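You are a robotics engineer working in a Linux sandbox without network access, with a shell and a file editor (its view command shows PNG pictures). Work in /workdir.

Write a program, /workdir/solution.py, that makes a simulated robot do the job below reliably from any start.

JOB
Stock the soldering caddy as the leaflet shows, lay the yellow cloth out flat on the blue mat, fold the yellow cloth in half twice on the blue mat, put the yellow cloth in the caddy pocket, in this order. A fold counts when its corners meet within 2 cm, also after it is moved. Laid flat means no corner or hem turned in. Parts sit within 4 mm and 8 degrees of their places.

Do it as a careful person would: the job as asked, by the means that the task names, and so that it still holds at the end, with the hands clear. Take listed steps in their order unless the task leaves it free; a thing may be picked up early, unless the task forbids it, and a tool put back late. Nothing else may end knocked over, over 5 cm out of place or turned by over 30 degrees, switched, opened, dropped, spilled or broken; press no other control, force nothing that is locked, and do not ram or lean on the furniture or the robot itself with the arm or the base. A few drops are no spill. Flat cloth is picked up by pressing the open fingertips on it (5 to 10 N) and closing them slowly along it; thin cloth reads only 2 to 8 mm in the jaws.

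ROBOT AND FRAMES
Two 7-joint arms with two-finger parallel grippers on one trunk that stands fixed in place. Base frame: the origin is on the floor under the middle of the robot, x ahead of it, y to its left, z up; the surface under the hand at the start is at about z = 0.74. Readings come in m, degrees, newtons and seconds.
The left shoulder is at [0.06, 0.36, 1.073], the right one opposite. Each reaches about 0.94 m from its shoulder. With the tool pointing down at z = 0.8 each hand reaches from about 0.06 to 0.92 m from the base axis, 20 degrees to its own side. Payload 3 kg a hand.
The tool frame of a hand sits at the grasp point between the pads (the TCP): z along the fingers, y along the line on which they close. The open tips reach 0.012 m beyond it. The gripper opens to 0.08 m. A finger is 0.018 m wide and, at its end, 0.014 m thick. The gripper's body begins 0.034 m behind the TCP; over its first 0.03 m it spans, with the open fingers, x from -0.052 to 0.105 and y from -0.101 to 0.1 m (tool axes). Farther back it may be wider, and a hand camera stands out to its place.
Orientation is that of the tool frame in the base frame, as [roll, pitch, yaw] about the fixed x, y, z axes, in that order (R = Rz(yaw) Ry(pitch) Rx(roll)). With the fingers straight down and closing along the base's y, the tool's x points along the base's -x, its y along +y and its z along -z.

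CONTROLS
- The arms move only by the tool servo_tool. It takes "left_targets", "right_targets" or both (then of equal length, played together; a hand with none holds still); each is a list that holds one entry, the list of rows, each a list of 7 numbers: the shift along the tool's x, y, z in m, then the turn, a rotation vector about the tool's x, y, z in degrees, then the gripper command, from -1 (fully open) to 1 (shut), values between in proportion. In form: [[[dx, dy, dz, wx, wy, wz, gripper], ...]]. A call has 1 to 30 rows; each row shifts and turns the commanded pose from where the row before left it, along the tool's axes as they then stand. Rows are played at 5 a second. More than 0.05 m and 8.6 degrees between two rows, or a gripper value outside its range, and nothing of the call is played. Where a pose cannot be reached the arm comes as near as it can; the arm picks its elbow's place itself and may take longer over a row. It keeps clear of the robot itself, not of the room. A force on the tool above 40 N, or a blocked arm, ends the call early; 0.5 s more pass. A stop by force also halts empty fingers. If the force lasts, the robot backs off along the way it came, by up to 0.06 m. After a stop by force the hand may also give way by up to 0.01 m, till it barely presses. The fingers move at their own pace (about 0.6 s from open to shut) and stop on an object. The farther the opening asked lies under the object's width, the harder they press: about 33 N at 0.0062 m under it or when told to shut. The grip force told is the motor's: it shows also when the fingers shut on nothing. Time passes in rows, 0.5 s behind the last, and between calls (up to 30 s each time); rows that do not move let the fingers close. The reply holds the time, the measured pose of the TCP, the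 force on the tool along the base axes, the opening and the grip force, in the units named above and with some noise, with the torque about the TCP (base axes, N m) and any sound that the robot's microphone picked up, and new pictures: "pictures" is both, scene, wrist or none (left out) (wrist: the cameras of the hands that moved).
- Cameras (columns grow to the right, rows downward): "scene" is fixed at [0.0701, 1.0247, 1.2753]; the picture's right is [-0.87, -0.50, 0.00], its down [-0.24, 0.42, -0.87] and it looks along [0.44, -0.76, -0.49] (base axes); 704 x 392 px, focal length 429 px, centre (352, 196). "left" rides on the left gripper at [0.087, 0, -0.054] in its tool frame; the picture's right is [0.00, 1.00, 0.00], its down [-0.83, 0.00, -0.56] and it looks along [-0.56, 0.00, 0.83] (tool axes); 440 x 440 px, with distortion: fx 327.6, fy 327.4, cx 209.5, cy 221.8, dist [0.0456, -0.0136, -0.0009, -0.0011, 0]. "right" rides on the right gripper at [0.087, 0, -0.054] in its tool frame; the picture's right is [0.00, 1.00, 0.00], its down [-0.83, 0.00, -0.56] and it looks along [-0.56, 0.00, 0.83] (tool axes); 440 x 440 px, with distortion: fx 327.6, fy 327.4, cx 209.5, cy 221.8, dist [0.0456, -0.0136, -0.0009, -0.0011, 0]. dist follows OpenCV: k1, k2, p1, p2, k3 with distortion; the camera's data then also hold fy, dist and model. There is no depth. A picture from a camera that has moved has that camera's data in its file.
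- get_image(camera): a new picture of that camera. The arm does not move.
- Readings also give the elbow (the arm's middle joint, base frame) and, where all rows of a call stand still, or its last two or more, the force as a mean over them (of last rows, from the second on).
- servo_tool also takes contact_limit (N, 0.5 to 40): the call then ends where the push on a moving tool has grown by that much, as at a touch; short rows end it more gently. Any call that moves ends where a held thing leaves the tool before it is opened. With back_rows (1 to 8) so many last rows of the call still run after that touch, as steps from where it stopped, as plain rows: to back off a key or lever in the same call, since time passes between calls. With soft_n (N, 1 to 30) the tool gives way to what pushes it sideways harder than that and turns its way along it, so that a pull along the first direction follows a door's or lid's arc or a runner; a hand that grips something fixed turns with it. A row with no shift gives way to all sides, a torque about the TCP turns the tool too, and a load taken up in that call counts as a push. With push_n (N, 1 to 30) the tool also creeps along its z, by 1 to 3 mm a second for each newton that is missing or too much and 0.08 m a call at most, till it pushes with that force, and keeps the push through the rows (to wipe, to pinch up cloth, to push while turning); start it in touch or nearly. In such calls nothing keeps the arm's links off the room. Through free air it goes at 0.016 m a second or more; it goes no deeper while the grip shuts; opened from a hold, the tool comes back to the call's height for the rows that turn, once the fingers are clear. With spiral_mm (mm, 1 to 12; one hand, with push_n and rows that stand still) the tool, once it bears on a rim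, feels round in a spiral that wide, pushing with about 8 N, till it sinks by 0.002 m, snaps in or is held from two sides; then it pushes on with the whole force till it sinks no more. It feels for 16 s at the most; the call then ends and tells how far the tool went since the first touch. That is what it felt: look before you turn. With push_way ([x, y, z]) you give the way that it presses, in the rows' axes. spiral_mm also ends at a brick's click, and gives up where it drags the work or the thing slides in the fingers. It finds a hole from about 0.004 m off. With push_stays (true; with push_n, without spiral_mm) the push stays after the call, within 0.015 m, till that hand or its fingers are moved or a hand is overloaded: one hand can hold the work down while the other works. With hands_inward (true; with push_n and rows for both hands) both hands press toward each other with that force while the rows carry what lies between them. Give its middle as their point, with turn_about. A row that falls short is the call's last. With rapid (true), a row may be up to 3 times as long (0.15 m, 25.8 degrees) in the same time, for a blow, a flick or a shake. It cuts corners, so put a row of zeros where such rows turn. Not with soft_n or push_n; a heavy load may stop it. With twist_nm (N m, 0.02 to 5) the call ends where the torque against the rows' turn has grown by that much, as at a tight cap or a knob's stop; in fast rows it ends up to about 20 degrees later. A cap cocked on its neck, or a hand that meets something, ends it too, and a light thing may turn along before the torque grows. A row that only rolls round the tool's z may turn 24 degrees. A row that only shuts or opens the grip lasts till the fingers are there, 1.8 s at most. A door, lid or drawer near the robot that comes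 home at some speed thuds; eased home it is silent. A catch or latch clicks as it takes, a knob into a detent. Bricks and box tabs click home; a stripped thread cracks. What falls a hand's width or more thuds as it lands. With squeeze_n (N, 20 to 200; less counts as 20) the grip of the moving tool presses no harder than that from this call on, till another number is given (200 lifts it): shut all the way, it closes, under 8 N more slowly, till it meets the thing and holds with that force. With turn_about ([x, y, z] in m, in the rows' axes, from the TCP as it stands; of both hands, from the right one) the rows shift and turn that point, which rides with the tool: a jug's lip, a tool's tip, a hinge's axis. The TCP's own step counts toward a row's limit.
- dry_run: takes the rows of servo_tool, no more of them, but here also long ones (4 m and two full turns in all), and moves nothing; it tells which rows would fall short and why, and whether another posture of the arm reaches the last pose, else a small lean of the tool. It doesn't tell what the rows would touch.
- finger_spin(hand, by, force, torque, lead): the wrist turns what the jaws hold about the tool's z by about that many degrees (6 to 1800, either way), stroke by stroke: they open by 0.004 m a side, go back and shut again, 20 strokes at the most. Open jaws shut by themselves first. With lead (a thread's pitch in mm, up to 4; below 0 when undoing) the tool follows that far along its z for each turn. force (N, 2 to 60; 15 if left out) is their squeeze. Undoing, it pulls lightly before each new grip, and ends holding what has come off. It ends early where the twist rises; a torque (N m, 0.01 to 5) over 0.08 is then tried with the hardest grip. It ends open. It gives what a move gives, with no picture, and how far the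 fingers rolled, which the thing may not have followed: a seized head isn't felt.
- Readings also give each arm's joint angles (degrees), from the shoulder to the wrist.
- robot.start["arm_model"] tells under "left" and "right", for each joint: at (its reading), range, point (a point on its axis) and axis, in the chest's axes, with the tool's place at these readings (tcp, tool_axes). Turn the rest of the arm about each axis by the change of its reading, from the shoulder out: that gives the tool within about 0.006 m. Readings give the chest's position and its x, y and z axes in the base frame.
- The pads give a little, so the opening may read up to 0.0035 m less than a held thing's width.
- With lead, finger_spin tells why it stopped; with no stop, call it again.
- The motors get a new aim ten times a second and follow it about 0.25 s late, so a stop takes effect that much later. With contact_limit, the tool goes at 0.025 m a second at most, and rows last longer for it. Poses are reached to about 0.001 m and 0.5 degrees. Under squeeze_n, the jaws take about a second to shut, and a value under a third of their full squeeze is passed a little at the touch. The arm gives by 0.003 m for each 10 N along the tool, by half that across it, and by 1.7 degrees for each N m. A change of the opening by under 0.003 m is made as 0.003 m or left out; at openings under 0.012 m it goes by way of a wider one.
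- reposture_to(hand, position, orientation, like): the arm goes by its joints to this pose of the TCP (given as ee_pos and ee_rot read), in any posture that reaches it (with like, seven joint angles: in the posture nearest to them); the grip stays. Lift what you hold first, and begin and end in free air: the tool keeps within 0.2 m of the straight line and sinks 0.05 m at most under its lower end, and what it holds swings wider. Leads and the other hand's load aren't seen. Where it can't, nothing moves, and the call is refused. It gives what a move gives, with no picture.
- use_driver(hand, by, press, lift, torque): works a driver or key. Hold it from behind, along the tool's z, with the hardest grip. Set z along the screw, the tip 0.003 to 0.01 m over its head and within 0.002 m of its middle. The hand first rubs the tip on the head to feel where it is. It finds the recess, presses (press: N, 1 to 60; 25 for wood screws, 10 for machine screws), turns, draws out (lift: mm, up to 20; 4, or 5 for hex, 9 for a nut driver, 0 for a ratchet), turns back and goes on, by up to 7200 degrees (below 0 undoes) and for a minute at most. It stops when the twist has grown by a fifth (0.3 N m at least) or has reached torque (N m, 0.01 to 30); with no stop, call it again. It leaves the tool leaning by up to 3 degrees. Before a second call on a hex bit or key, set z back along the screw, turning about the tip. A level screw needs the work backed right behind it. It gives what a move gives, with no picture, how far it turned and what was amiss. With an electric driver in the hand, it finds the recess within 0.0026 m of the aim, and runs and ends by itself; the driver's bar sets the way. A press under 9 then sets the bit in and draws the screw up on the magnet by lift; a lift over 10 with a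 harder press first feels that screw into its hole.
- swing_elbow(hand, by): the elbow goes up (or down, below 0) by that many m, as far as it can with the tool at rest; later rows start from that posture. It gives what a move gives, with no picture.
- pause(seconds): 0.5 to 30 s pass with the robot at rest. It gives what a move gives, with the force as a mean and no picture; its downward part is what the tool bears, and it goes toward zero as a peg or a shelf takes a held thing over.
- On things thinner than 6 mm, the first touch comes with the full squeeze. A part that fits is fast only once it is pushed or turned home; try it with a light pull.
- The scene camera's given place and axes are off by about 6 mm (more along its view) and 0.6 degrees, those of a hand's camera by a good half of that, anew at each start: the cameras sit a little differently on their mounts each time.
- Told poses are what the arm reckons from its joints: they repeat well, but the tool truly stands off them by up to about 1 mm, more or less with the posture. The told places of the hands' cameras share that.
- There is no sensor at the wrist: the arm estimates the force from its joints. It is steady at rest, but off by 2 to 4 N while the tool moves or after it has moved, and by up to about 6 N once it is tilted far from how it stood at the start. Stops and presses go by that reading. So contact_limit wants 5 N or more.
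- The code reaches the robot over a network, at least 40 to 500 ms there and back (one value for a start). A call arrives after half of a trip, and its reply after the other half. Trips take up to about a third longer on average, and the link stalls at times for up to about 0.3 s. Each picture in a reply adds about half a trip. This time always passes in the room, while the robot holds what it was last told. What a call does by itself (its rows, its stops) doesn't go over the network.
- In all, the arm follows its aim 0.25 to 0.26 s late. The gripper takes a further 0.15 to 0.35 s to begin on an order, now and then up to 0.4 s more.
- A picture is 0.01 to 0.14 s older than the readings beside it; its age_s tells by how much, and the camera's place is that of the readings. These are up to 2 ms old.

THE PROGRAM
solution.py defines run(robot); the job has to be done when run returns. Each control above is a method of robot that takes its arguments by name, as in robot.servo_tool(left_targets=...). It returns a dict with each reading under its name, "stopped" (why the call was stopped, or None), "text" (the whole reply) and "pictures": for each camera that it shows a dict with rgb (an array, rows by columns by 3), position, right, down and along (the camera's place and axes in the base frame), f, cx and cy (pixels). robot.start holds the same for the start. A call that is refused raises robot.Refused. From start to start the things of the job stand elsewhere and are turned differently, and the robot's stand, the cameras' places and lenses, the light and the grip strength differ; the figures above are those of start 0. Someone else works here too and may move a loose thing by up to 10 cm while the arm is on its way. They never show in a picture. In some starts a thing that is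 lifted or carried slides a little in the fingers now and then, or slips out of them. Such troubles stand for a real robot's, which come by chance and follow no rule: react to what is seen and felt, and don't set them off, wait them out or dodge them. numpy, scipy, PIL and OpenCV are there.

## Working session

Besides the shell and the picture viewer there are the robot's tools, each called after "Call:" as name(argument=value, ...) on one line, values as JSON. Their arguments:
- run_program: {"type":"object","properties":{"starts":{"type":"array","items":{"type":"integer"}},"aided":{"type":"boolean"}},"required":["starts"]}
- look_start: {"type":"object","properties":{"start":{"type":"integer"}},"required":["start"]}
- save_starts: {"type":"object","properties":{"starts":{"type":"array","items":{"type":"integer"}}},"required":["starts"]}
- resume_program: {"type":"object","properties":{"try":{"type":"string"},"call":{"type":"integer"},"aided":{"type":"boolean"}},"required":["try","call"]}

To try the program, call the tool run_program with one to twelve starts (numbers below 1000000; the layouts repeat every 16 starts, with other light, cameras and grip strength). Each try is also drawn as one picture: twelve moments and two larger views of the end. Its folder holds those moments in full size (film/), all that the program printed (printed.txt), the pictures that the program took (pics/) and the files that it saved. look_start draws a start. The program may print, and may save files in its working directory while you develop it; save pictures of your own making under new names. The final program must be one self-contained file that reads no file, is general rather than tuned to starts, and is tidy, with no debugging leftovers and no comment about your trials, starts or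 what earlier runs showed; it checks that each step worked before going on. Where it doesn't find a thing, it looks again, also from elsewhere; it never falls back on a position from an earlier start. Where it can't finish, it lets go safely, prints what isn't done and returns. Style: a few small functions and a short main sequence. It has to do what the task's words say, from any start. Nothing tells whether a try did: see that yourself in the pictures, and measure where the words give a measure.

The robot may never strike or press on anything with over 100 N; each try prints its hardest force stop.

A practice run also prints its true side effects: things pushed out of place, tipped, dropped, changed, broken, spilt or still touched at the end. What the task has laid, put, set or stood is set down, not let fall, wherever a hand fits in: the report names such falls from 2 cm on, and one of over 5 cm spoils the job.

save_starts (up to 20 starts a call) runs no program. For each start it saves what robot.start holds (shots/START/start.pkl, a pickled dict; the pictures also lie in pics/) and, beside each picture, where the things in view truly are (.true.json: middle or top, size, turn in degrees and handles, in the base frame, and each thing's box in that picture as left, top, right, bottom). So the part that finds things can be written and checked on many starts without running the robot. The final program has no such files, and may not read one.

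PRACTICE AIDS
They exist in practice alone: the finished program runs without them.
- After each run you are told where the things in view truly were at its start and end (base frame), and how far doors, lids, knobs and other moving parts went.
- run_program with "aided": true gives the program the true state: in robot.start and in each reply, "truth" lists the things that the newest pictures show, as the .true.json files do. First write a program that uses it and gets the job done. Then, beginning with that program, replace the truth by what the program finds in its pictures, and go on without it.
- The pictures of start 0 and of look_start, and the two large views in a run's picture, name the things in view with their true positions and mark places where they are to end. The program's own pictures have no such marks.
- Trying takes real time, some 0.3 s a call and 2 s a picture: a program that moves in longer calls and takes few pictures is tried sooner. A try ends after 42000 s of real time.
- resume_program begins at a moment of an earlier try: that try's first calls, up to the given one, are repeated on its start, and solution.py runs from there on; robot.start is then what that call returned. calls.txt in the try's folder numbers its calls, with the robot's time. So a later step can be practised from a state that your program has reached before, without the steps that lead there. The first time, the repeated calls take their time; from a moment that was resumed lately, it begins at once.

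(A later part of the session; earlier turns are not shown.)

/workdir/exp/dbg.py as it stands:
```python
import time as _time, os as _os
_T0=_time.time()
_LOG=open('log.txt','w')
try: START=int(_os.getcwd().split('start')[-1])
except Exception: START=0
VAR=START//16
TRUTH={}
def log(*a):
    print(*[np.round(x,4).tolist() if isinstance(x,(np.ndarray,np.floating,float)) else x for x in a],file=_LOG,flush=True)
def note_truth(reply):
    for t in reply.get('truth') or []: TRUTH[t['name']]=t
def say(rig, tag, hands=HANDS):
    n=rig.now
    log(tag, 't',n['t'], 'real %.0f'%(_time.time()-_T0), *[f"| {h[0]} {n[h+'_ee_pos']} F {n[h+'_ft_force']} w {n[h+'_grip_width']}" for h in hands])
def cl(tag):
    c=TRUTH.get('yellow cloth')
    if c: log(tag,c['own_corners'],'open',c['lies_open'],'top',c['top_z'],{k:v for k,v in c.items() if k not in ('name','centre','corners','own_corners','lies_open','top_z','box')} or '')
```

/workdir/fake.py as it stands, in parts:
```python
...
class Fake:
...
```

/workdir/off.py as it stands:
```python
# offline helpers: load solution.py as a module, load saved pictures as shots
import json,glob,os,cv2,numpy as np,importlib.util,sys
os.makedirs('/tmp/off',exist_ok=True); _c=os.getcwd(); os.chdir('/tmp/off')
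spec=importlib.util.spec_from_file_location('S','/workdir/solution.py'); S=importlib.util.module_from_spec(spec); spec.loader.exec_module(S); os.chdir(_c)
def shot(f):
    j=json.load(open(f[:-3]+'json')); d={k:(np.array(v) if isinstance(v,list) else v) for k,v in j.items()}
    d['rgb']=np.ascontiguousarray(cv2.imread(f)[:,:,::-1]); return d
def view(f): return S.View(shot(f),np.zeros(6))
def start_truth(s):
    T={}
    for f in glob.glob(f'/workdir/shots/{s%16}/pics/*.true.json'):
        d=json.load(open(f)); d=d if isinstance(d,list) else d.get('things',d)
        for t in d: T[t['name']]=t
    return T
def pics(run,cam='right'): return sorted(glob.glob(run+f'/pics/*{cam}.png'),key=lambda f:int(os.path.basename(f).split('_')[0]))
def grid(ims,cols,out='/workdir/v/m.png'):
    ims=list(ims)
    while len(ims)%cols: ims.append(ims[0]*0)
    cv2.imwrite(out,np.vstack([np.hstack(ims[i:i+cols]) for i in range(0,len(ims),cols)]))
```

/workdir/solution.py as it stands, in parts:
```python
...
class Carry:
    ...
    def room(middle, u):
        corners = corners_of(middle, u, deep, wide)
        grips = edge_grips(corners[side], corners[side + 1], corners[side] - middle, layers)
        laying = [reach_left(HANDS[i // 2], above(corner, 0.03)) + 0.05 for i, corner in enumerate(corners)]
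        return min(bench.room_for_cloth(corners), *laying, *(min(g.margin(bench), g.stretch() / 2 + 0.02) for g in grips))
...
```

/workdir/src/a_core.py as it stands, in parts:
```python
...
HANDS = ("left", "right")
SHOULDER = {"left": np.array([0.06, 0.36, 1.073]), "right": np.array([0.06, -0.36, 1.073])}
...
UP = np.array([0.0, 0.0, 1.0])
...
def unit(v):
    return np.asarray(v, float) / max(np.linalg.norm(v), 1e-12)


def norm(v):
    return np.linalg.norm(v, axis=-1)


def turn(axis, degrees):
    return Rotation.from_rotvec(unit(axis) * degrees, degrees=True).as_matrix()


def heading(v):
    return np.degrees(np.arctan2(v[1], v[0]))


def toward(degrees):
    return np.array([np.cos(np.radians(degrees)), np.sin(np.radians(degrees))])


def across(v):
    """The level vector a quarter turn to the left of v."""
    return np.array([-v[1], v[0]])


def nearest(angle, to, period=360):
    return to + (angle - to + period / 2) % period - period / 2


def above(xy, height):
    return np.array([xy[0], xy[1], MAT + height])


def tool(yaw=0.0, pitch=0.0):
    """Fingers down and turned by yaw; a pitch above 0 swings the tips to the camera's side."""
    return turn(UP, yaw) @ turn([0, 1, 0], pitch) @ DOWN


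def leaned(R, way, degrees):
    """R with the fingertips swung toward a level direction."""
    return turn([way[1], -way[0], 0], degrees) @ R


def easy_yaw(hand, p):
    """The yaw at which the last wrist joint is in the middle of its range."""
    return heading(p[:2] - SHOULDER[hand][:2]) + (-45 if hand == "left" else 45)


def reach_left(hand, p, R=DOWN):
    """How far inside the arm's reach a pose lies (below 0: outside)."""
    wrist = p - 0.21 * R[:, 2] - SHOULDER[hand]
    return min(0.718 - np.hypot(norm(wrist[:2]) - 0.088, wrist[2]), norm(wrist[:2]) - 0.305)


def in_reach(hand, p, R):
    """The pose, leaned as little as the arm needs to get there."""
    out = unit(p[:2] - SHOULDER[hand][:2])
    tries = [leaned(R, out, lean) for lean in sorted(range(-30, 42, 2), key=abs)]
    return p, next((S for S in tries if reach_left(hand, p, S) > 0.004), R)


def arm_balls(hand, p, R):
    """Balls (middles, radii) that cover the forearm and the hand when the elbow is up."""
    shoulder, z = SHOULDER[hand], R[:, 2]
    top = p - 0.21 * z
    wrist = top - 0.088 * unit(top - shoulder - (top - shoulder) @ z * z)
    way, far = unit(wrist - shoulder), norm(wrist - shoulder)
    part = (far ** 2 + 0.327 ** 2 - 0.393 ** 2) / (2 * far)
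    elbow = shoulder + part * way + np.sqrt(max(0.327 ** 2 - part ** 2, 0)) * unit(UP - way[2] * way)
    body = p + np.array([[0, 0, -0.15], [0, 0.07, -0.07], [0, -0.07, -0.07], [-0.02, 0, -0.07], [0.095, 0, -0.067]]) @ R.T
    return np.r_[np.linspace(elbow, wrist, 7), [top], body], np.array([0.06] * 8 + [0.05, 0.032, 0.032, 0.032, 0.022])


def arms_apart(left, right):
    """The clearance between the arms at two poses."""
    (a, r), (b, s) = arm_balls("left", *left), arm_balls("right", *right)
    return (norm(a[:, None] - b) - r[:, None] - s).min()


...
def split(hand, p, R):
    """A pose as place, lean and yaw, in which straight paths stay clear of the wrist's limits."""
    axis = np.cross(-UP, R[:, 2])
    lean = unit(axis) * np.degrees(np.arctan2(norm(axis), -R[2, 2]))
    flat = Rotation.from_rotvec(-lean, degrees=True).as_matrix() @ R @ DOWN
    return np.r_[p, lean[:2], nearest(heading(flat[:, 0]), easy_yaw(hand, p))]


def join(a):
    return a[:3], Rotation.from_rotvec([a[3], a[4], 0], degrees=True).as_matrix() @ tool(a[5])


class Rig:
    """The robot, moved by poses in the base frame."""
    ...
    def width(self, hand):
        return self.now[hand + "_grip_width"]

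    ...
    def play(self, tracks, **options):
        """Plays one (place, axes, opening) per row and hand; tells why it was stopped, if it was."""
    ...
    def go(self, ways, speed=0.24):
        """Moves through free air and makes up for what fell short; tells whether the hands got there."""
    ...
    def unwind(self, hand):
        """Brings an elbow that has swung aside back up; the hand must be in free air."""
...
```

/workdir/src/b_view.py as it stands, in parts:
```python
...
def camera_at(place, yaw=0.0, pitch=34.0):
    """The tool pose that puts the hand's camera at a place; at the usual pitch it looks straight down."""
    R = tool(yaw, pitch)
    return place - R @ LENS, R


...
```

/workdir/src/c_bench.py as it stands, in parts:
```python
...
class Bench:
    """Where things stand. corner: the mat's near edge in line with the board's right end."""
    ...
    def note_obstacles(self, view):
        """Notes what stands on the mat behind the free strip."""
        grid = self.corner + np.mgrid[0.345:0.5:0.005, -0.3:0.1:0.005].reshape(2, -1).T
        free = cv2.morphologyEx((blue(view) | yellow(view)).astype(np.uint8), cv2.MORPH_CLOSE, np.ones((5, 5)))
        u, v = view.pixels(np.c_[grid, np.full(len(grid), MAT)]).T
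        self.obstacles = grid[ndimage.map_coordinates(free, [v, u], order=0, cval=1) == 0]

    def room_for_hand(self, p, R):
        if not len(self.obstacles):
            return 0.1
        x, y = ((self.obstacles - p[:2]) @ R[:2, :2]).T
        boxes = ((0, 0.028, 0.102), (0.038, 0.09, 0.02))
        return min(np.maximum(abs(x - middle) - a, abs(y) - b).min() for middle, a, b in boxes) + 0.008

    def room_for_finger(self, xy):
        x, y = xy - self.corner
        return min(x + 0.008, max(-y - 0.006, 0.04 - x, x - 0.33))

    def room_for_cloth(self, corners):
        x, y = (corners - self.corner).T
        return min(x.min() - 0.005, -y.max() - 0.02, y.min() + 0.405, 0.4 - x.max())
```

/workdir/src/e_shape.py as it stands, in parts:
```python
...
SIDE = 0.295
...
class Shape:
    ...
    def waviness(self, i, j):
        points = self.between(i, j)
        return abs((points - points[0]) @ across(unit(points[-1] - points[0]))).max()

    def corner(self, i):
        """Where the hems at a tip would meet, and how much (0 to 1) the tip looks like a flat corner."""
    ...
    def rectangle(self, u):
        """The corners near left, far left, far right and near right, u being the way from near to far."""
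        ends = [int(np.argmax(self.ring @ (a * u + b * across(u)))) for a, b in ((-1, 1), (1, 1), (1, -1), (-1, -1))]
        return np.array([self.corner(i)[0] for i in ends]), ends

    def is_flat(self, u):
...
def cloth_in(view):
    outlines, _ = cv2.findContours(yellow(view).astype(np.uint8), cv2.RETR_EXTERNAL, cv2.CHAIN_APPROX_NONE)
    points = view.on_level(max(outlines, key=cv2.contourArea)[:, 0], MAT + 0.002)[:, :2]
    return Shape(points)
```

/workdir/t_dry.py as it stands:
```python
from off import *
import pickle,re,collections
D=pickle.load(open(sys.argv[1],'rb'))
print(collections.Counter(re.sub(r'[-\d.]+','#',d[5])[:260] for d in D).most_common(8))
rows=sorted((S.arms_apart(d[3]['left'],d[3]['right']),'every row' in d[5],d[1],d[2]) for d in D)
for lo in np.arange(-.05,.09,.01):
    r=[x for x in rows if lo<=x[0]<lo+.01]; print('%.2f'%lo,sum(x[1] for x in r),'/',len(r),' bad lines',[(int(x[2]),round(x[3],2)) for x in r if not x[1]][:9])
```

```bash
cd /workdir
cp src/f_cloth.py src/f_cloth_021.py
python3 - <<'E'
s=open('src/a_core.py').read()
s=s.replace("tries = [leaned(R, out, lean) for lean in sorted(range(-30, 42, 2), key=abs)]","tries = (leaned(R, out, lean) for lean in sorted(range(-30, 42, 2), key=abs))")
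s=s.replace('''def arm_balls(hand, p, R):''','''def tip_depth(R, opening):
    """How far the fingertips reach below the TCP."""
    return abs(R[2]) @ [0.009, opening / 2 + 0.014, 0.012]


def arm_balls(hand, p, R):''')
open('src/a_core.py','w').write(s)
E
cat > src/f_cloth.py <<'E'


def look_at_cloth(rig, bench):
    rig.lift(HANDS, 0.16)
    rig.go({"left": [(above(bench.corner + [0.14, 0.24], 0.3), tool(-60), 0.08)]})
    rig.go({"right": [(*camera_at(above(bench.corner + [0.075, -0.2], 0.47), 0, 10), 0.08)]})
    for hand in HANDS:
        rig.unwind(hand)
    view = rig.view("right")
    bench.note_obstacles(view)
    cl("state")  #DEV
    return cloth_in(view)


# ---------------------------------------------------------------- the cloth: taking it and laying it

BITE, GAP, INSET = 0.045, 0.008, 0.015
THICK = 0.002


class Pinch:
    """A grip on the cloth's edge: one finger on the mat outside it, the other on the cloth."""

    def __init__(self, hand, point, normal, to_partner, layers=1):
        self.hand, self.point, self.normal, self.layers = hand, point, normal, layers
        inward = across(normal) * np.sign(across(normal) @ to_partner)
        self.yaw = heading(inward)
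        self.upright = leaned(tool(self.yaw), inward, np.interp(norm(to_partner), [0.13, 0.22], [14 if hand == "left" else 22, 0]))
        self.R = leaned(self.upright, -normal, 0.4 + 1.6 * layers)
        self.start, self.end = point - normal * (BITE - GAP) / 2, point - normal * (BITE - 0.006)

    def pose(self, xy, height, turned=0.0):
        """The pose that has the shut fingertips at a height over the mat."""
        p, R = in_reach(self.hand, above(xy, height + 0.012), turn(UP, turned) @ self.upright)
        return above(xy, height + tip_depth(R, 0.002)), R

    def pressing(self, height):
        return in_reach(self.hand, above(self.start, height + THICK * self.layers + tip_depth(self.R, BITE + GAP)), self.R)

    def margin(self, bench):
        """The least room that the reach, the leaflet, the board and the mat's edge leave to this grip."""
        p, finger = above(self.start, 0.014), self.point + self.normal * (GAP + 0.014)
        wrist = abs(nearest(self.yaw - easy_yaw(self.hand, p), 0))
        reach = min(reach_left(self.hand, above(xy, 0.014), self.R) for xy in (self.start, self.end))
        return min(reach + 0.01, bench.room_for_hand(p, self.R), bench.room_for_finger(finger), (150 - wrist) / 1000)

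    def stretch(self):
        """How far the arm is out beyond the folded postures in which a pressing hand chatters."""
        return norm(self.end - 0.21 * self.R[:2, 2] - SHOULDER[self.hand][:2]) - 0.47


def edge_grips(left, right, outward, layers):
    """Both hands' grips on the edge between two corners."""
    along = unit(left - right)
    normal = across(along) * np.sign(across(along) @ outward)
    left, right = left - along * INSET, right + along * INSET
    return [Pinch("left", left, normal, right - left, layers), Pinch("right", right, normal, left - right, layers)]


def elbow_room(grips):
    return min(arms_apart(*((above(xy, 0.014), g.R) for g, xy in zip(grips, places)))
               for places in ([g.start for g in grips], [g.end for g in grips]))


def come_over(rig, grips):
    """Brings the open hands just over their grips, the left one from its own side."""
    for g in grips[::-1]:
        p, R = g.pressing(0.1)
        aside = [0, 0.12, 0.03] if g.hand == "left" and len(grips) > 1 else 0
        if not rig.go({g.hand: [in_reach(g.hand, p + aside, g.R) + (BITE + GAP,)]}):
            return False
    return rig.go({g.hand: [g.pressing(height) for height in (0.08, 0.035, 0.02, 0.012, 0.008)] for g in grips})


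def pinch_up(rig, grips):
    """Presses the open fingers on the cloth's edge and shuts them slowly; tells whether all hands hold it."""
    hands, floor = [g.hand for g in grips], THICK * grips[0].layers
    if not come_over(rig, grips):
        return False
    for attempt in range(3):
        wide = min(BITE + GAP, max(rig.width(hand) for hand in hands))
        openings = np.r_[[wide] * (2 if attempt else 5), np.arange(wide - 0.005, 0.011 + floor, -0.005), [0.01 + floor] * 2]
        shifts = (wide - np.r_[wide, wide, openings[:-2]]) / 2
        stop = rig.play({g.hand: [(rig.pose(g.hand)[0] - np.r_[g.normal, 0] * s, rig.pose(g.hand)[1], opening)
                                  for s, opening in zip(shifts, openings)] for g in grips}, push_n=7)
        if not stop or max(rig.width(hand) for hand in hands) < 0.026:
            break
    rig.play({hand: [(rig.pose(hand)[0] + UP * 0.001, rig.pose(hand)[1], 0)] * 4 for hand in hands}, pictures=PICS)
    say(rig, "pinched stretch %s" % np.round([g.stretch() for g in grips], 2), hands)  #DEV
    return all(rig.width(hand) > 0.0009 for hand in hands)


class Carry:
    """Both hands holding the cloth; they move as a pair, given by its middle and the heading from right to left."""

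    def __init__(self, rig, grips):
        self.rig, self.grips = rig, grips
        left, right = (rig.pose(g.hand)[0][:2] if rig else g.end for g in grips)
        self.start, self.half, self.line = (left + right) / 2, norm(left - right) / 2, nearest(heading(left - right), 80)

    def poses(self, middle, height, line):
        return [g.pose(middle + toward(line) * self.half * side, height, line - self.line) for g, side in zip(self.grips, (1, -1))]

    def move(self, stages, speed, **options):
        return self.rig.move(dict(zip(HANDS, zip(*(self.poses(*stage) for stage in stages)))), speed, **options)

    def lift(self, over, to, height, line):
        """Peels the cloth off the mat and takes it, hanging, to a place."""
        over = (self.start + over) / 2
        stages = [(self.start, 0.04, self.line), (over, height * 0.7, self.line)]
        stages += [(over + (to - over) * s, height + 0.02, self.line + (line - self.line) * s) for s in (0.2, 0.4, 0.6, 0.8, 1)]
        self.move(stages + [(to, height, line)] * 3, 0.18, pictures=PICS)

    def tighten(self, middle, height, line):
        """Parts the hands till the cloth between them is taut."""
        track, before = [], self.half
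        for self.half in np.arange(before, min(before + 0.07, 0.175) + 0.003, 0.0025):
            track.append([pose + (0,) for pose in self.poses(middle, height, line)])
        stop = self.rig.play(dict(zip(HANDS, zip(*track))), contact_limit=6)
        self.half = norm(self.rig.pose("left")[0] - self.rig.pose("right")[0]) / 2 - 0.003
        say(self.rig, "tightened %.3f to %.3f" % (2 * before, 2 * self.half))  #DEV

    def lay(self, hem, way, length, laid, line, floor=0.0, drag=0.05):
        """Lays so much of the hanging length along a way, the trailing hem ending at a place."""
        top = floor + length
        stages = [(hem - way * drag, top + 0.012), (hem - way * (drag - 0.04), top - 0.008), (hem + way * (laid + 0.025), top - laid - 0.01)]
        self.move([stage + (line,) for stage in stages], 0.12, pictures=PICS)

    def is_flipped(self, way, line):
        """Whether the held hem ends turned over when it is laid along a way."""
        return turn(UP, line - self.line)[:2, :2] @ sum(g.normal for g in self.grips) @ way < 0


def let_go(rig, hands, way, flipped):
    """Opens the fingers so that the hem between them unrolls along the way."""
    say(rig, "let go flipped %s way %s" % (flipped, way.round(2)), hands)  #DEV
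    if flipped:
        steps = [(0, 0, 0.03), (0, 0, 0.03)] + [(s, 0, 0.03) for s in np.arange(0.014, BITE + 0.03, 0.012)]
    else:
        opening = np.linspace(0.02, BITE + GAP, 6)
        steps = [(s / 2, 0, w) for s, w in zip(np.r_[0, 0, opening], np.r_[opening, opening[-1], opening[-1]])]
    steps += [(steps[-1][0], up, steps[-1][2]) for up in (0.02, 0.05)]
    poses = {hand: rig.pose(hand) for hand in hands}
    rig.play({hand: [(p + np.r_[way * s, up + tip_depth(R, opening) - tip_depth(R, 0.002)], R, opening) for s, up, opening in steps]
              for hand, (p, R) in poses.items()}, pictures=PICS)


def drop(rig, grips):
    """Opens the hands after a pinch that failed."""
    log("  PINCH FAILED")  #DEV
    rig.play({g.hand: [(rig.pose(g.hand)[0] + UP * up, rig.pose(g.hand)[1], 0.03) for up in (0.003, 0.004, 0.005, 0.02, 0.05)] for g in grips})


def corners_of(middle, u, deep, wide):
    """Near left, far left, far right and near right."""
    return np.array([middle + u * deep / 2 * a + across(u) * wide / 2 * b for a, b in ((-1, 1), (1, 1), (1, -1), (-1, -1))])


def place_margins(bench, middle, way, deep, wide, side, layers):
    """The room for laying a piece of this size along a way and then taking it by a side (1: far, 0: left)."""
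    u = way * np.sign(way[0])
    corners = corners_of(middle, u, deep, wide)
    yield bench.room_for_cloth(corners)
    for along, lean in ((deep / 2 - 0.03, 0.05), (-deep / 2 - 0.02, 0.1)):
        for hand, aside in zip(HANDS, (wide / 2 - INSET, INSET - wide / 2)):
            yield reach_left(hand, above(middle + way * along + across(u) * aside, 0.03)) + lean
    grips = edge_grips(corners[side], corners[side + 1], corners[side] - middle, layers)
    yield from (min(g.margin(bench), g.stretch() / 2 + 0.02) for g in grips)
    yield elbow_room(grips) - 0.035
    carry = Carry(None, edge_grips(corners[1], corners[2], u, 1))
    for along, height in ((deep / 2 - 0.03, 0.01), (-deep / 2 - 0.02, 0.1)):
        yield arms_apart(*carry.poses(middle + way * along, height, carry.line)) - 0.035


def best_place(bench, headings, *piece):
    """The middle and the way of laying that leave the most room."""
    best, most = None, -1.0
    for x, y, angle in itertools.product(np.arange(0.14, 0.3, 0.0125), np.arange(-0.26, -0.09, 0.0125), headings):
        place, least = (bench.corner + [x, y], toward(angle)), 1.0
        for margin in place_margins(bench, *place, *piece):
            least = min(least, margin)
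            if least <= most:
                break
        else:
            best, most = place, least
    log("  place", best[0] - bench.corner, heading(best[1]), np.round(list(place_margins(bench, *best, *piece)), 3))  #DEV
    return best


# ---------------------------------------------------------------- the cloth: laying it flat

def sweep(rig, bench, shape, tried):
    """Lifts the cloth by a tip with one hand and draws it out, so that a corner of it trails."""
    grips = []
    for i, hand, side in itertools.product(shape.tips or [0], HANDS, (1, -1)):
        out = shape.line(i - 15, i + 15)[1]
        grip = Pinch(hand, shape[i] - out * 0.004, out, across(out) * side)
        worth = shape.corner(i)[1] + 8 * norm(shape[i] - shape.middle) - sum(norm(shape[i] - p) < 0.06 for p in tried)
        worth += 0.2 * (hand == "right") - abs(nearest(grip.yaw - easy_yaw(hand, above(shape[i], 0)), 0)) / 1000
        grips.append((worth + 30 * min(grip.margin(bench), 0) + 15 * min(grip.stretch(), 0), grip))
    grip = max(grips, key=lambda pair: pair[0])[1]
    hand, row = grip.hand, min(0.29, 0.58 - bench.corner[0])
    end, way = (bench.corner + [row, -0.37], toward(-87)) if hand == "right" else (bench.corner + [row - 0.14, -0.07], toward(125))
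    log("  sweep", hand, grip.point)  #DEV
    if hand == "left":
        rig.go({"right": [(above(bench.corner + [0.12, -0.56], 0.36), tool(0))]})
    if not pinch_up(rig, [grip]):
        drop(rig, [grip])
        return tried + [grip.point]
    R = tool(nearest(grip.yaw + heading(way) - heading(grip.normal), easy_yaw(hand, above(end, 0)), 180))
    back = max(s for s in np.arange(0.1, 0.34, 0.02) if s < 0.11 or reach_left(hand, above(end - way * s, 0.36)) > -0.1)
    rig.go({hand: [(above(grip.end, 0.06), None), in_reach(hand, above(shape.middle, 0.3), grip.R), in_reach(hand, above(end - way * back, 0.38), R)]})
    rig.move({hand: [in_reach(hand, above(end - way * back * s, z), R) for s, z in ((0.85, 0.31), (0.55, 0.19), (0.1, 0.045), (0, 0.03))]})
    let_go(rig, [hand], way, False)
    return [end + way * BITE / 2]


def spread_choices(shape):
    """Pairs of places on the outline to lift the cloth by, each with its worth; the first is a corner."""
    looks = {i: shape.corner(i)[1] for i in shape.tips}
    for i, s in itertools.product(shape.tips, (-1, 1)):
        first = shape.line(i + 2 * s, i + 14 * s)
        for k in range(60, 200):
            j = i + k * s
            length, other = norm(shape[j] - shape[i]), looks.get(j % len(shape.ring))
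            if other is not None and -0.06 < length - SIDE < 0.02:
                worth = looks[i] + other + (0.2 + looks[i] * other) * np.exp(-((length - SIDE + 0.005) / 0.02) ** 2)
                yield worth - 8 * shape.waviness(i, j), first, shape.line(j - 14 * s, j - 2 * s)
            elif k % 4 == 0 and 0.14 < length < 0.28 and shape.waviness(j - 14, j + 14) < 0.008:
                worth = 1.5 * looks[i] - 2 * abs(length - 0.22) - 10 * shape.waviness(j - 14, j + 14)
                yield worth - 5 * shape.waviness(i, j), first, shape.line(j - 9, j + 9)


def plan_spread(shape, bench, tried):
    """The best two grips that the hands can take, and the hand that has the corner."""
    plans = []
    for (worth, *places), hands in itertools.product(spread_choices(shape), (HANDS, HANDS[::-1])):
        apart = places[0][0] - places[1][0]
        grips = sorted((Pinch(h, *place, apart * s) for h, place, s in zip(hands, places, (-1, 1))), key=lambda g: g.hand)
        line = nearest(heading(grips[0].end - grips[1].end), 80)
        if -5 < line < 175:
            worth -= abs(line - 90) / 400 + sum(0.25 * (norm(g.point - p) < 0.05) for g in grips for p in tried)
            plans.append((worth + 6 * sum(min(g.stretch(), 0) for g in grips), grips, hands[0]))
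    for worth, grips, lead in sorted(plans, key=lambda plan: -plan[0]):
        if worth > -0.3 and min(g.margin(bench) for g in grips) > 0 and elbow_room(grips) > 0.055:
            log("  plan", worth, lead, np.array([g.point for g in grips]), elbow_room(grips))  #DEV
            return grips, lead


def spread(rig, shape, place, tried, grips, lead):
    """Lifts the cloth with both hands till it hangs free, and lays it down from far to near."""
    if not pinch_up(rig, grips):
        drop(rig, grips)
        return tried + [g.point for g in grips] * 2
    carry, (middle, way) = Carry(rig, grips), place
    line, length = heading(-way) + 90, SIDE - BITE
    carry.lift(shape.middle, middle - way * 0.1, length + 0.04, line)
    carry.tighten(middle - way * 0.1, length + 0.04, line)
    rest = max(SIDE / 2 - INSET - carry.half - 0.015, 0)
    end = middle + way * (SIDE / 2 - BITE) + toward(line) * (rest if lead == "left" else -rest)
    length += min(rest, 0.025)
    carry.lay(end - way * length, way, length, length - 0.045, line)
    carry.move([(end, 0.007, line)], 0.1)
    let_go(rig, HANDS, way, carry.is_flipped(way, line))
    return [rig.pose(hand)[0][:2] for hand in HANDS]


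def lay_flat(rig, bench):
    """Works the cloth open step by step; gives its shape once it lies flat where it can be folded."""
    tried, place = [], None
    for attempt in range(TRIES):
        shape = look_at_cloth(rig, bench)
        place = place or best_place(bench, range(180, 201, 4), SIDE, SIDE, 1, 1)
        if shape.is_flat(-place[1]):
            return shape, -place[1]
        plan = shape.area > 0.3 * SIDE ** 2 and plan_spread(shape, bench, tried)
        tried = spread(rig, shape, place, tried, *plan) if plan else sweep(rig, bench, shape, tried)


# ---------------------------------------------------------------- the cloth: folding it

def corner_below(rig, hand, way, outward):
    """The corner of the cloth's lower half that a hand is about to reach."""
    view, p = rig.view(hand), rig.pose(hand)[0][:2]
    shape = cloth_in(view)
    near = (norm(shape.ring - p) < 0.13) & ((shape.ring - p) @ way > 0.02)
    return shape.ring[np.argmax(np.where(near, shape.ring @ (way + outward), -9))]


def fold(rig, shape, grips, place):
    """Lifts the cloth by an edge, lays its lower half one way and the held half back onto it."""
    if not pinch_up(rig, grips):
        return drop(rig, grips)
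    carry, (middle, way), stack = Carry(rig, grips), place, 2 * THICK * grips[0].layers
    hem, line, length = middle + way * SIDE / 4, nearest(heading(way) + 90, 90, 180), SIDE - BITE
    carry.lift(shape.middle, hem + way * 0.05, length + 0.012, line)
    carry.lay(hem, -way, length, SIDE / 2 - 0.015, line)
    carry.move([(hem - way * back, height + stack, line) for back, height in ((0.13, 0.098), (0.1, 0.083), (0.075, 0.058))], 0.12)
    corners = [corner_below(rig, hand, way, toward(line) * side) for hand, side in zip(HANDS, (1, -1))]
    log("  below", hem, np.array(corners)); cl("  true")  #DEV
    end, line = np.mean(corners, 0) - way * REACH, nearest(heading(corners[0] - corners[1]), line)
    carry.move([(end - way * 0.03, 0.028 + stack, line), (end - way * 0.012, 0.01 + stack, line), (end, 0.003 + stack, line)], 0.08, pictures=PICS)
    let_go(rig, HANDS, way, carry.is_flipped(way, line))
    return corners


def into_pocket(rig, bench, shape, grips):
    if not pinch_up(rig, grips):
        return drop(rig, grips)
    carry, way, length = Carry(rig, grips), np.array([-1.0, 0.0]), SIDE / 2 - BITE
    hem = bench.pocket + [SIDE / 4 - 0.008, -0.008]
    carry.lift(shape.middle, hem - way * 0.02, length + 0.05, 90)
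    carry.lay(hem, way, length, length - 0.04, 90, floor=0.02, drag=0.025)
    carry.move([(hem + way * length, 0.028, 90)], 0.08, pictures=PICS)
    steps = [(0, 0, 0.03), (0, 0, 0.03), (0.012, 0, 0.03), (0.024, 0.003, 0.03), (0.036, 0.007, 0.03), (0.046, 0.02, 0.03), (0.046, 0.05, 0.03)]
    rig.play({h: [(rig.pose(h)[0] + np.r_[way * s, up], rig.pose(h)[1], opening) for s, up, opening in steps] for h in HANDS}, pictures=PICS)
    return True
E
cat > exp/e18.py <<'E'
REACH=.03; PICS='wrist'; TRIES=9
BOARDS=[(.40,-.08),(.35,.02),(.35,.07),(.30,-.08),(.25,-.03),(.30,-.08),(.35,-.13),(.30,-.08),(.25,-.03),(.30,-.08),(.30,-.13),(.35,-.03),(.30,-.08),(.35,-.08),(.30,-.08),(.25,-.08)]
H1=[[-60,-50,-40,-30],[120,130,140,150]][VAR%2]; H2=[[-10,0,10],[170,180,190]][0]
def gaps(tag):
    c=np.array(TRUTH['yellow cloth']['own_corners']); log(tag,'gaps',np.sort([norm(c[i]-c[j]) for i in range(4) for j in range(i)]).round(3))
def run(robot):
    rig=Rig(robot); bench=Bench(np.array(BOARDS[START%16])+[.185,.25]); log('H',H1,H2)
    if rig.now['t']<1: rig.go({h:[(np.maximum(rig.pose(h)[0],[0,-9,1.05]),None)] for h in HANDS})
    flat=lay_flat(rig,bench)
    if not flat: return log('NOT FLAT')
    shape,u=flat; log('FLAT',rig.now['t'])
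    (nl,fl,fr,nr),_=shape.rectangle(u); place=best_place(bench,H1,SIDE/2,SIDE,0,2)
    if not fold(rig,shape,edge_grips(fl,fr,u,1),place): return
    shape=look_at_cloth(rig,bench); gaps('ONCE'); u=place[1]*np.sign(place[1][0])
    (nl,fl,fr,nr),_=shape.rectangle(u); log(shape.rectangle(u)[0]); place=best_place(bench,H2,SIDE/2,SIDE/2,1,4)
    if not fold(rig,shape,edge_grips(nl,fl,across(u),2),place): return
    shape=look_at_cloth(rig,bench); gaps('TWICE'); u=place[1]*np.sign(place[1][0])
    (nl,fl,fr,nr),_=shape.rectangle(u); log(shape.rectangle(u)[0])
    if not into_pocket(rig,bench,shape,edge_grips(fl,fr,u,4)): return
    rig.lift(HANDS,.16); rig.go({"left": [(above(bench.corner + [0.14, 0.44], 0.3), tool(-60), 0.08)]})
    rig.go({'right':[camera_at(above(bench.pocket-[.1,0],.35),0,15)]}); rig.view('right'); gaps('POCKET'); cl('end')
E
./build.sh src/a_core.py src/b_view.py exp/dbg.py src/c_bench.py src/e_shape.py src/f_cloth.py exp/e18.py; cat t_place.py; cat > t_place.py <<'E'
from off import *
import time
S.log=lambda *a:print(*[np.round(x,3).tolist() if isinstance(x,(np.ndarray,np.floating,float)) else x for x in a])
for s in (0,1,4,6,10,15):
    b=S.Bench(np.array(S.BOARDS[s])+[.185,.25]); g=np.mgrid[.38:.5:.01,-.14:.1:.01].reshape(2,-1).T; b.obstacles=b.corner+g; print(s,b.corner); t=time.time()
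    S.best_place(b,range(180,201,4),.295,.295,1,1)
    S.best_place(b,[-60,-50,-40,-30],.1475,.295,0,2)
    S.best_place(b,[120,130,140,150],.1475,.295,0,2)
    S.best_place(b,[-20,-10,0,10],.1475,.1475,1,4)
    S.best_place(b,[160,170,180,190],.1475,.1475,1,4); print('   t',time.time()-t)
E
python3 t_place.py
```

```text
744 solution.py
from off import *
import time
for k,(x0,ye) in enumerate(S.BOARDS):
    if (x0,ye) in S.BOARDS[:k]: continue
    b=S.Bench(np.array([x0+.185,ye+.25])); g=np.mgrid[.376:.5:.005,-.14:.1:.005].reshape(2,-1).T; b.obstacles=b.corner+g
    S.log('layout',k,x0,ye); t=time.time()
    S.best_place(b,.295,.295,range(0,21,4),1,1); S.best_place(b,.1475,.295,(-35,-30,-25),0,2); S.best_place(b,.1475,.1475,(0,10),1,4)
print(time.time()-t); print(open('/tmp/off/log.txt').read())
0 [ 0.4  -0.08]
  place [0.19, -0.21] -164.0 [0.003, 0.176, 0.207, 0.09, 0.172, 0.006, 0.087, 0.097, 0.083, 0.107]
  place [0.165, -0.21] -30.0 [0.022, 0.025, 0.226, 0.207, 0.153, 0.028, 0.023, 0.023, 0.12, 0.11]
  place [0.165, -0.21] 150.0 [0.022, 0.109, 0.147, 0.026, 0.323, 0.028, 0.023, 0.023, 0.11, 0.133]
  place [0.14, -0.248] 10.0 [0.05, 0.044, 0.279, 0.151, 0.195, 0.025, 0.069, 0.024, 0.024, 0.024]
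  place [0.14, -0.248] -170.0 [0.05, 0.083, 0.193, 0.068, 0.315, 0.025, 0.069, 0.024, 0.024, 0.024]
   t 0.7908685207366943
1 [0.35 0.02]
  place [0.19, -0.21] -164.0 [0.003, 0.285, 0.149, 0.187, 0.215, 0.006, 0.095, 0.11, 0.102, 0.11]
  place [0.165, -0.21] -30.0 [0.022, 0.127, 0.173, 0.31, 0.119, 0.028, 0.023, 0.024, 0.11, 0.11]
  place [0.165, -0.21] 150.0 [0.022, 0.212, 0.104, 0.128, 0.265, 0.028, 0.023, 0.024, 0.11, 0.11]
  place [0.14, -0.26] 10.0 [0.05, 0.142, 0.233, 0.251, 0.146, 0.107, 0.04, 0.024, 0.024, 0.024]
  place [0.165, -0.26] 170.0 [0.06, 0.168, 0.153, 0.111, 0.334, 0.057, 0.029, 0.024, 0.024, 0.024]
   t 1.2758212089538574
4 [ 0.25 -0.03]
  place [0.19, -0.21] -164.0 [0.003, 0.292, 0.051, 0.238, 0.318, 0.006, 0.049, 0.104, 0.089, 0.106]
  place [0.178, -0.21] -30.0 [0.025, 0.156, 0.085, 0.334, 0.021, 0.028, 0.016, 0.024, 0.11, 0.061]
  place [0.178, -0.197] 150.0 [0.013, 0.248, 0.011, 0.168, 0.179, 0.015, 0.01, 0.024, 0.085, 0.11]
  place [0.215, -0.26] 10.0 [0.06, 0.119, 0.204, 0.219, 0.118, 0.033, 0.029, 0.024, 0.024, 0.024]
  place [0.215, -0.26] -170.0 [0.06, 0.154, 0.117, 0.145, 0.303, 0.033, 0.029, 0.024, 0.024, 0.024]
   t 1.1891167163848877
6 [ 0.35 -0.13]
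  place [0.19, -0.21] -164.0 [0.003, 0.159, 0.172, 0.098, 0.218, 0.006, 0.083, 0.09, 0.071, 0.092]
  place [0.165, -0.21] -30.0 [0.022, 0.025, 0.187, 0.204, 0.106, 0.028, 0.023, 0.02, 0.123, 0.11]
  place [0.165, -0.21] 150.0 [0.022, 0.107, 0.103, 0.027, 0.286, 0.028, 0.023, 0.02, 0.11, 0.134]
  place [0.14, -0.235] 10.0 [0.05, 0.044, 0.231, 0.142, 0.152, 0.029, 0.049, 0.024, 0.024, 0.024]
  place [0.14, -0.235] -170.0 [0.05, 0.077, 0.148, 0.072, 0.33, 0.029, 0.049, 0.024, 0.024, 0.024]
   t 0.652869701385498
10 [ 0.3  -0.13]
  place [0.19, -0.21] -164.0 [0.003, 0.182, 0.125, 0.135, 0.268, 0.006, 0.076, 0.089, 0.068, 0.092]
  place [0.165, -0.21] -30.0 [0.022, 0.058, 0.139, 0.234, 0.057, 0.028, 0.023, 0.024, 0.11, 0.098]
  place [0.165, -0.21] 150.0 [0.022, 0.138, 0.055, 0.061, 0.238, 0.028, 0.023, 0.024, 0.11, 0.127]
  place [0.14, -0.26] 10.0 [0.05, 0.051, 0.186, 0.139, 0.111, 0.039, 0.028, 0.024, 0.024, 0.024]
  place [0.14, -0.26] -170.0 [0.05, 0.077, 0.105, 0.081, 0.283, 0.039, 0.028, 0.024, 0.024, 0.024]
   t 0.7174649238586426
15 [ 0.25 -0.08]
  place [0.19, -0.21] -164.0 [0.003, 0.247, 0.062, 0.205, 0.32, 0.006, 0.049, 0.096, 0.075, 0.098]
  place [0.178, -0.21] -30.0 [0.025, 0.119, 0.091, 0.295, 0.015, 0.028, 0.016, 0.024, 0.11, 0.078]
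  place [0.178, -0.222] 150.0 [0.018, 0.19, 0.011, 0.113, 0.191, 0.04, 0.015, 0.024, 0.097, 0.11]
  place [0.203, -0.26] 10.0 [0.06, 0.086, 0.192, 0.18, 0.11, 0.045, 0.027, 0.024, 0.024, 0.024]
  place [0.203, -0.26] -170.0 [0.06, 0.116, 0.107, 0.114, 0.29, 0.045, 0.027, 0.024, 0.024, 0.024]
   t 0.8231372833251953
```

```bash
cd /workdir && cat > t_smoke.py <<'E'
from fake import *
fs=[f for f in pics('runs/010_start49')[1:] if view(f).at[2]>1.15]
r=Fake(49,fs+fs[-1:]*3); S.START=1
S.corner_below=lambda rig,hand,way,outward: rig.pose(hand)[0][:2]+way*.07+outward*.018
S.note_truth(r.start); S.run(r); print(r.calls,r.n['t']); print('\n'.join(l[:110] for l in open('/tmp/off/log.txt').read().split('\n') if 'state' not in l and 'pinched' not in l and 'flat?' not in l)[-1800:])
E
python3 t_smoke.py
```

```text
104 291.0
.1, 0.1] w 0.002 | r 
  plan 1.1825 right [[0.5857, -0.0891], [0.6223, -0.2814]] 0.1008
tightened 0.192 to 0.331 t 139.3 real 1 | l [0.6275, -0.0339, 1.0426] F [0.0, -0.1, 0.1] w 0.002 | r [0.6275, 
let go flipped True way [-1.  0.] t 145.3 real 1 | l [0.425, -0.0369, 0.7596] F [0.0, -0.1, 0.1] w 0.002 | r [
  plan 1.9013 right [[0.6119, -0.0256], [0.6522, -0.2871]] 0.1349
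tightened 0.253 to 0.347 t 176.2 real 1 | l [0.6275, -0.0261, 1.042] F [0.0, -0.1, 0.1] w 0.002 | r [0.6275, -
let go flipped True way [-1.  0.] t 182.2 real 1 | l [0.425, -0.0291, 0.759] F [0.0, -0.1, 0.1] w 0.002 | r [0
FLAT 191.6
  place [0.1775, -0.21] -30.0 [0.025, 0.117, 0.185, 0.301, 0.131, 0.028, 0.03, 0.024, 0.11, 0.11]
  below [0.5914, -0.2269] [[0.6633, -0.0923], [0.5107, -0.3565]]
  true [[0.702, -0.122, 0.744], [0.647, -0.193, 0.741], [0.547, -0.156, 0.741], [0.551, -0.037, 0.741]] open 0
let go flipped False way [ 0.87 -0.5 ] t 215.1 real 1 | l [0.6283, -0.0929, 0.759] F [0.0, -0.1, 0.1] w 0.002 
ONCE gaps [0.09, 0.107, 0.119, 0.159, 0.173, 0.183]
[[0.3921, -0.0499], [0.5306, -0.0452], [0.5263, -0.3462], [0.3816, -0.3464]]
  place [0.14, -0.26] 10.0 [0.05, 0.142, 0.233, 0.251, 0.146, 0.121, 0.04, 0.024, 0.024, 0.024]
  below [0.5626, -0.2272] [[0.5451, -0.1568], [0.5703, -0.2993]]
  true [[0.702, -0.122, 0.744], [0.647, -0.193, 0.741], [0.547, -0.156, 0.741], [0.551, -0.037, 0.741]] open 0
let go flipped False way [0.98 0.17] t 252.0 real 2 | l [0.5187, -0.1798, 0.7648] F [0.0, -0.1, 0.1] w 0.002 |
TWICE gaps [0.09, 0.107, 0.119, 0.159, 0.173, 0.183]
[[0.3876, -0.0568], [0.5307, -0.0473], [0.5323, -0.195], [0.3783, -0.2006]]
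POCKET gaps [0.09, 0.107, 0.119, 0.159, 0.173, 0.183]
end [[0.702, -0.122, 0.744], [0.647, -0.193, 0.741], [0.547, -0.156, 0.741], [0.551, -0.037, 0.741]] open 0.28
```

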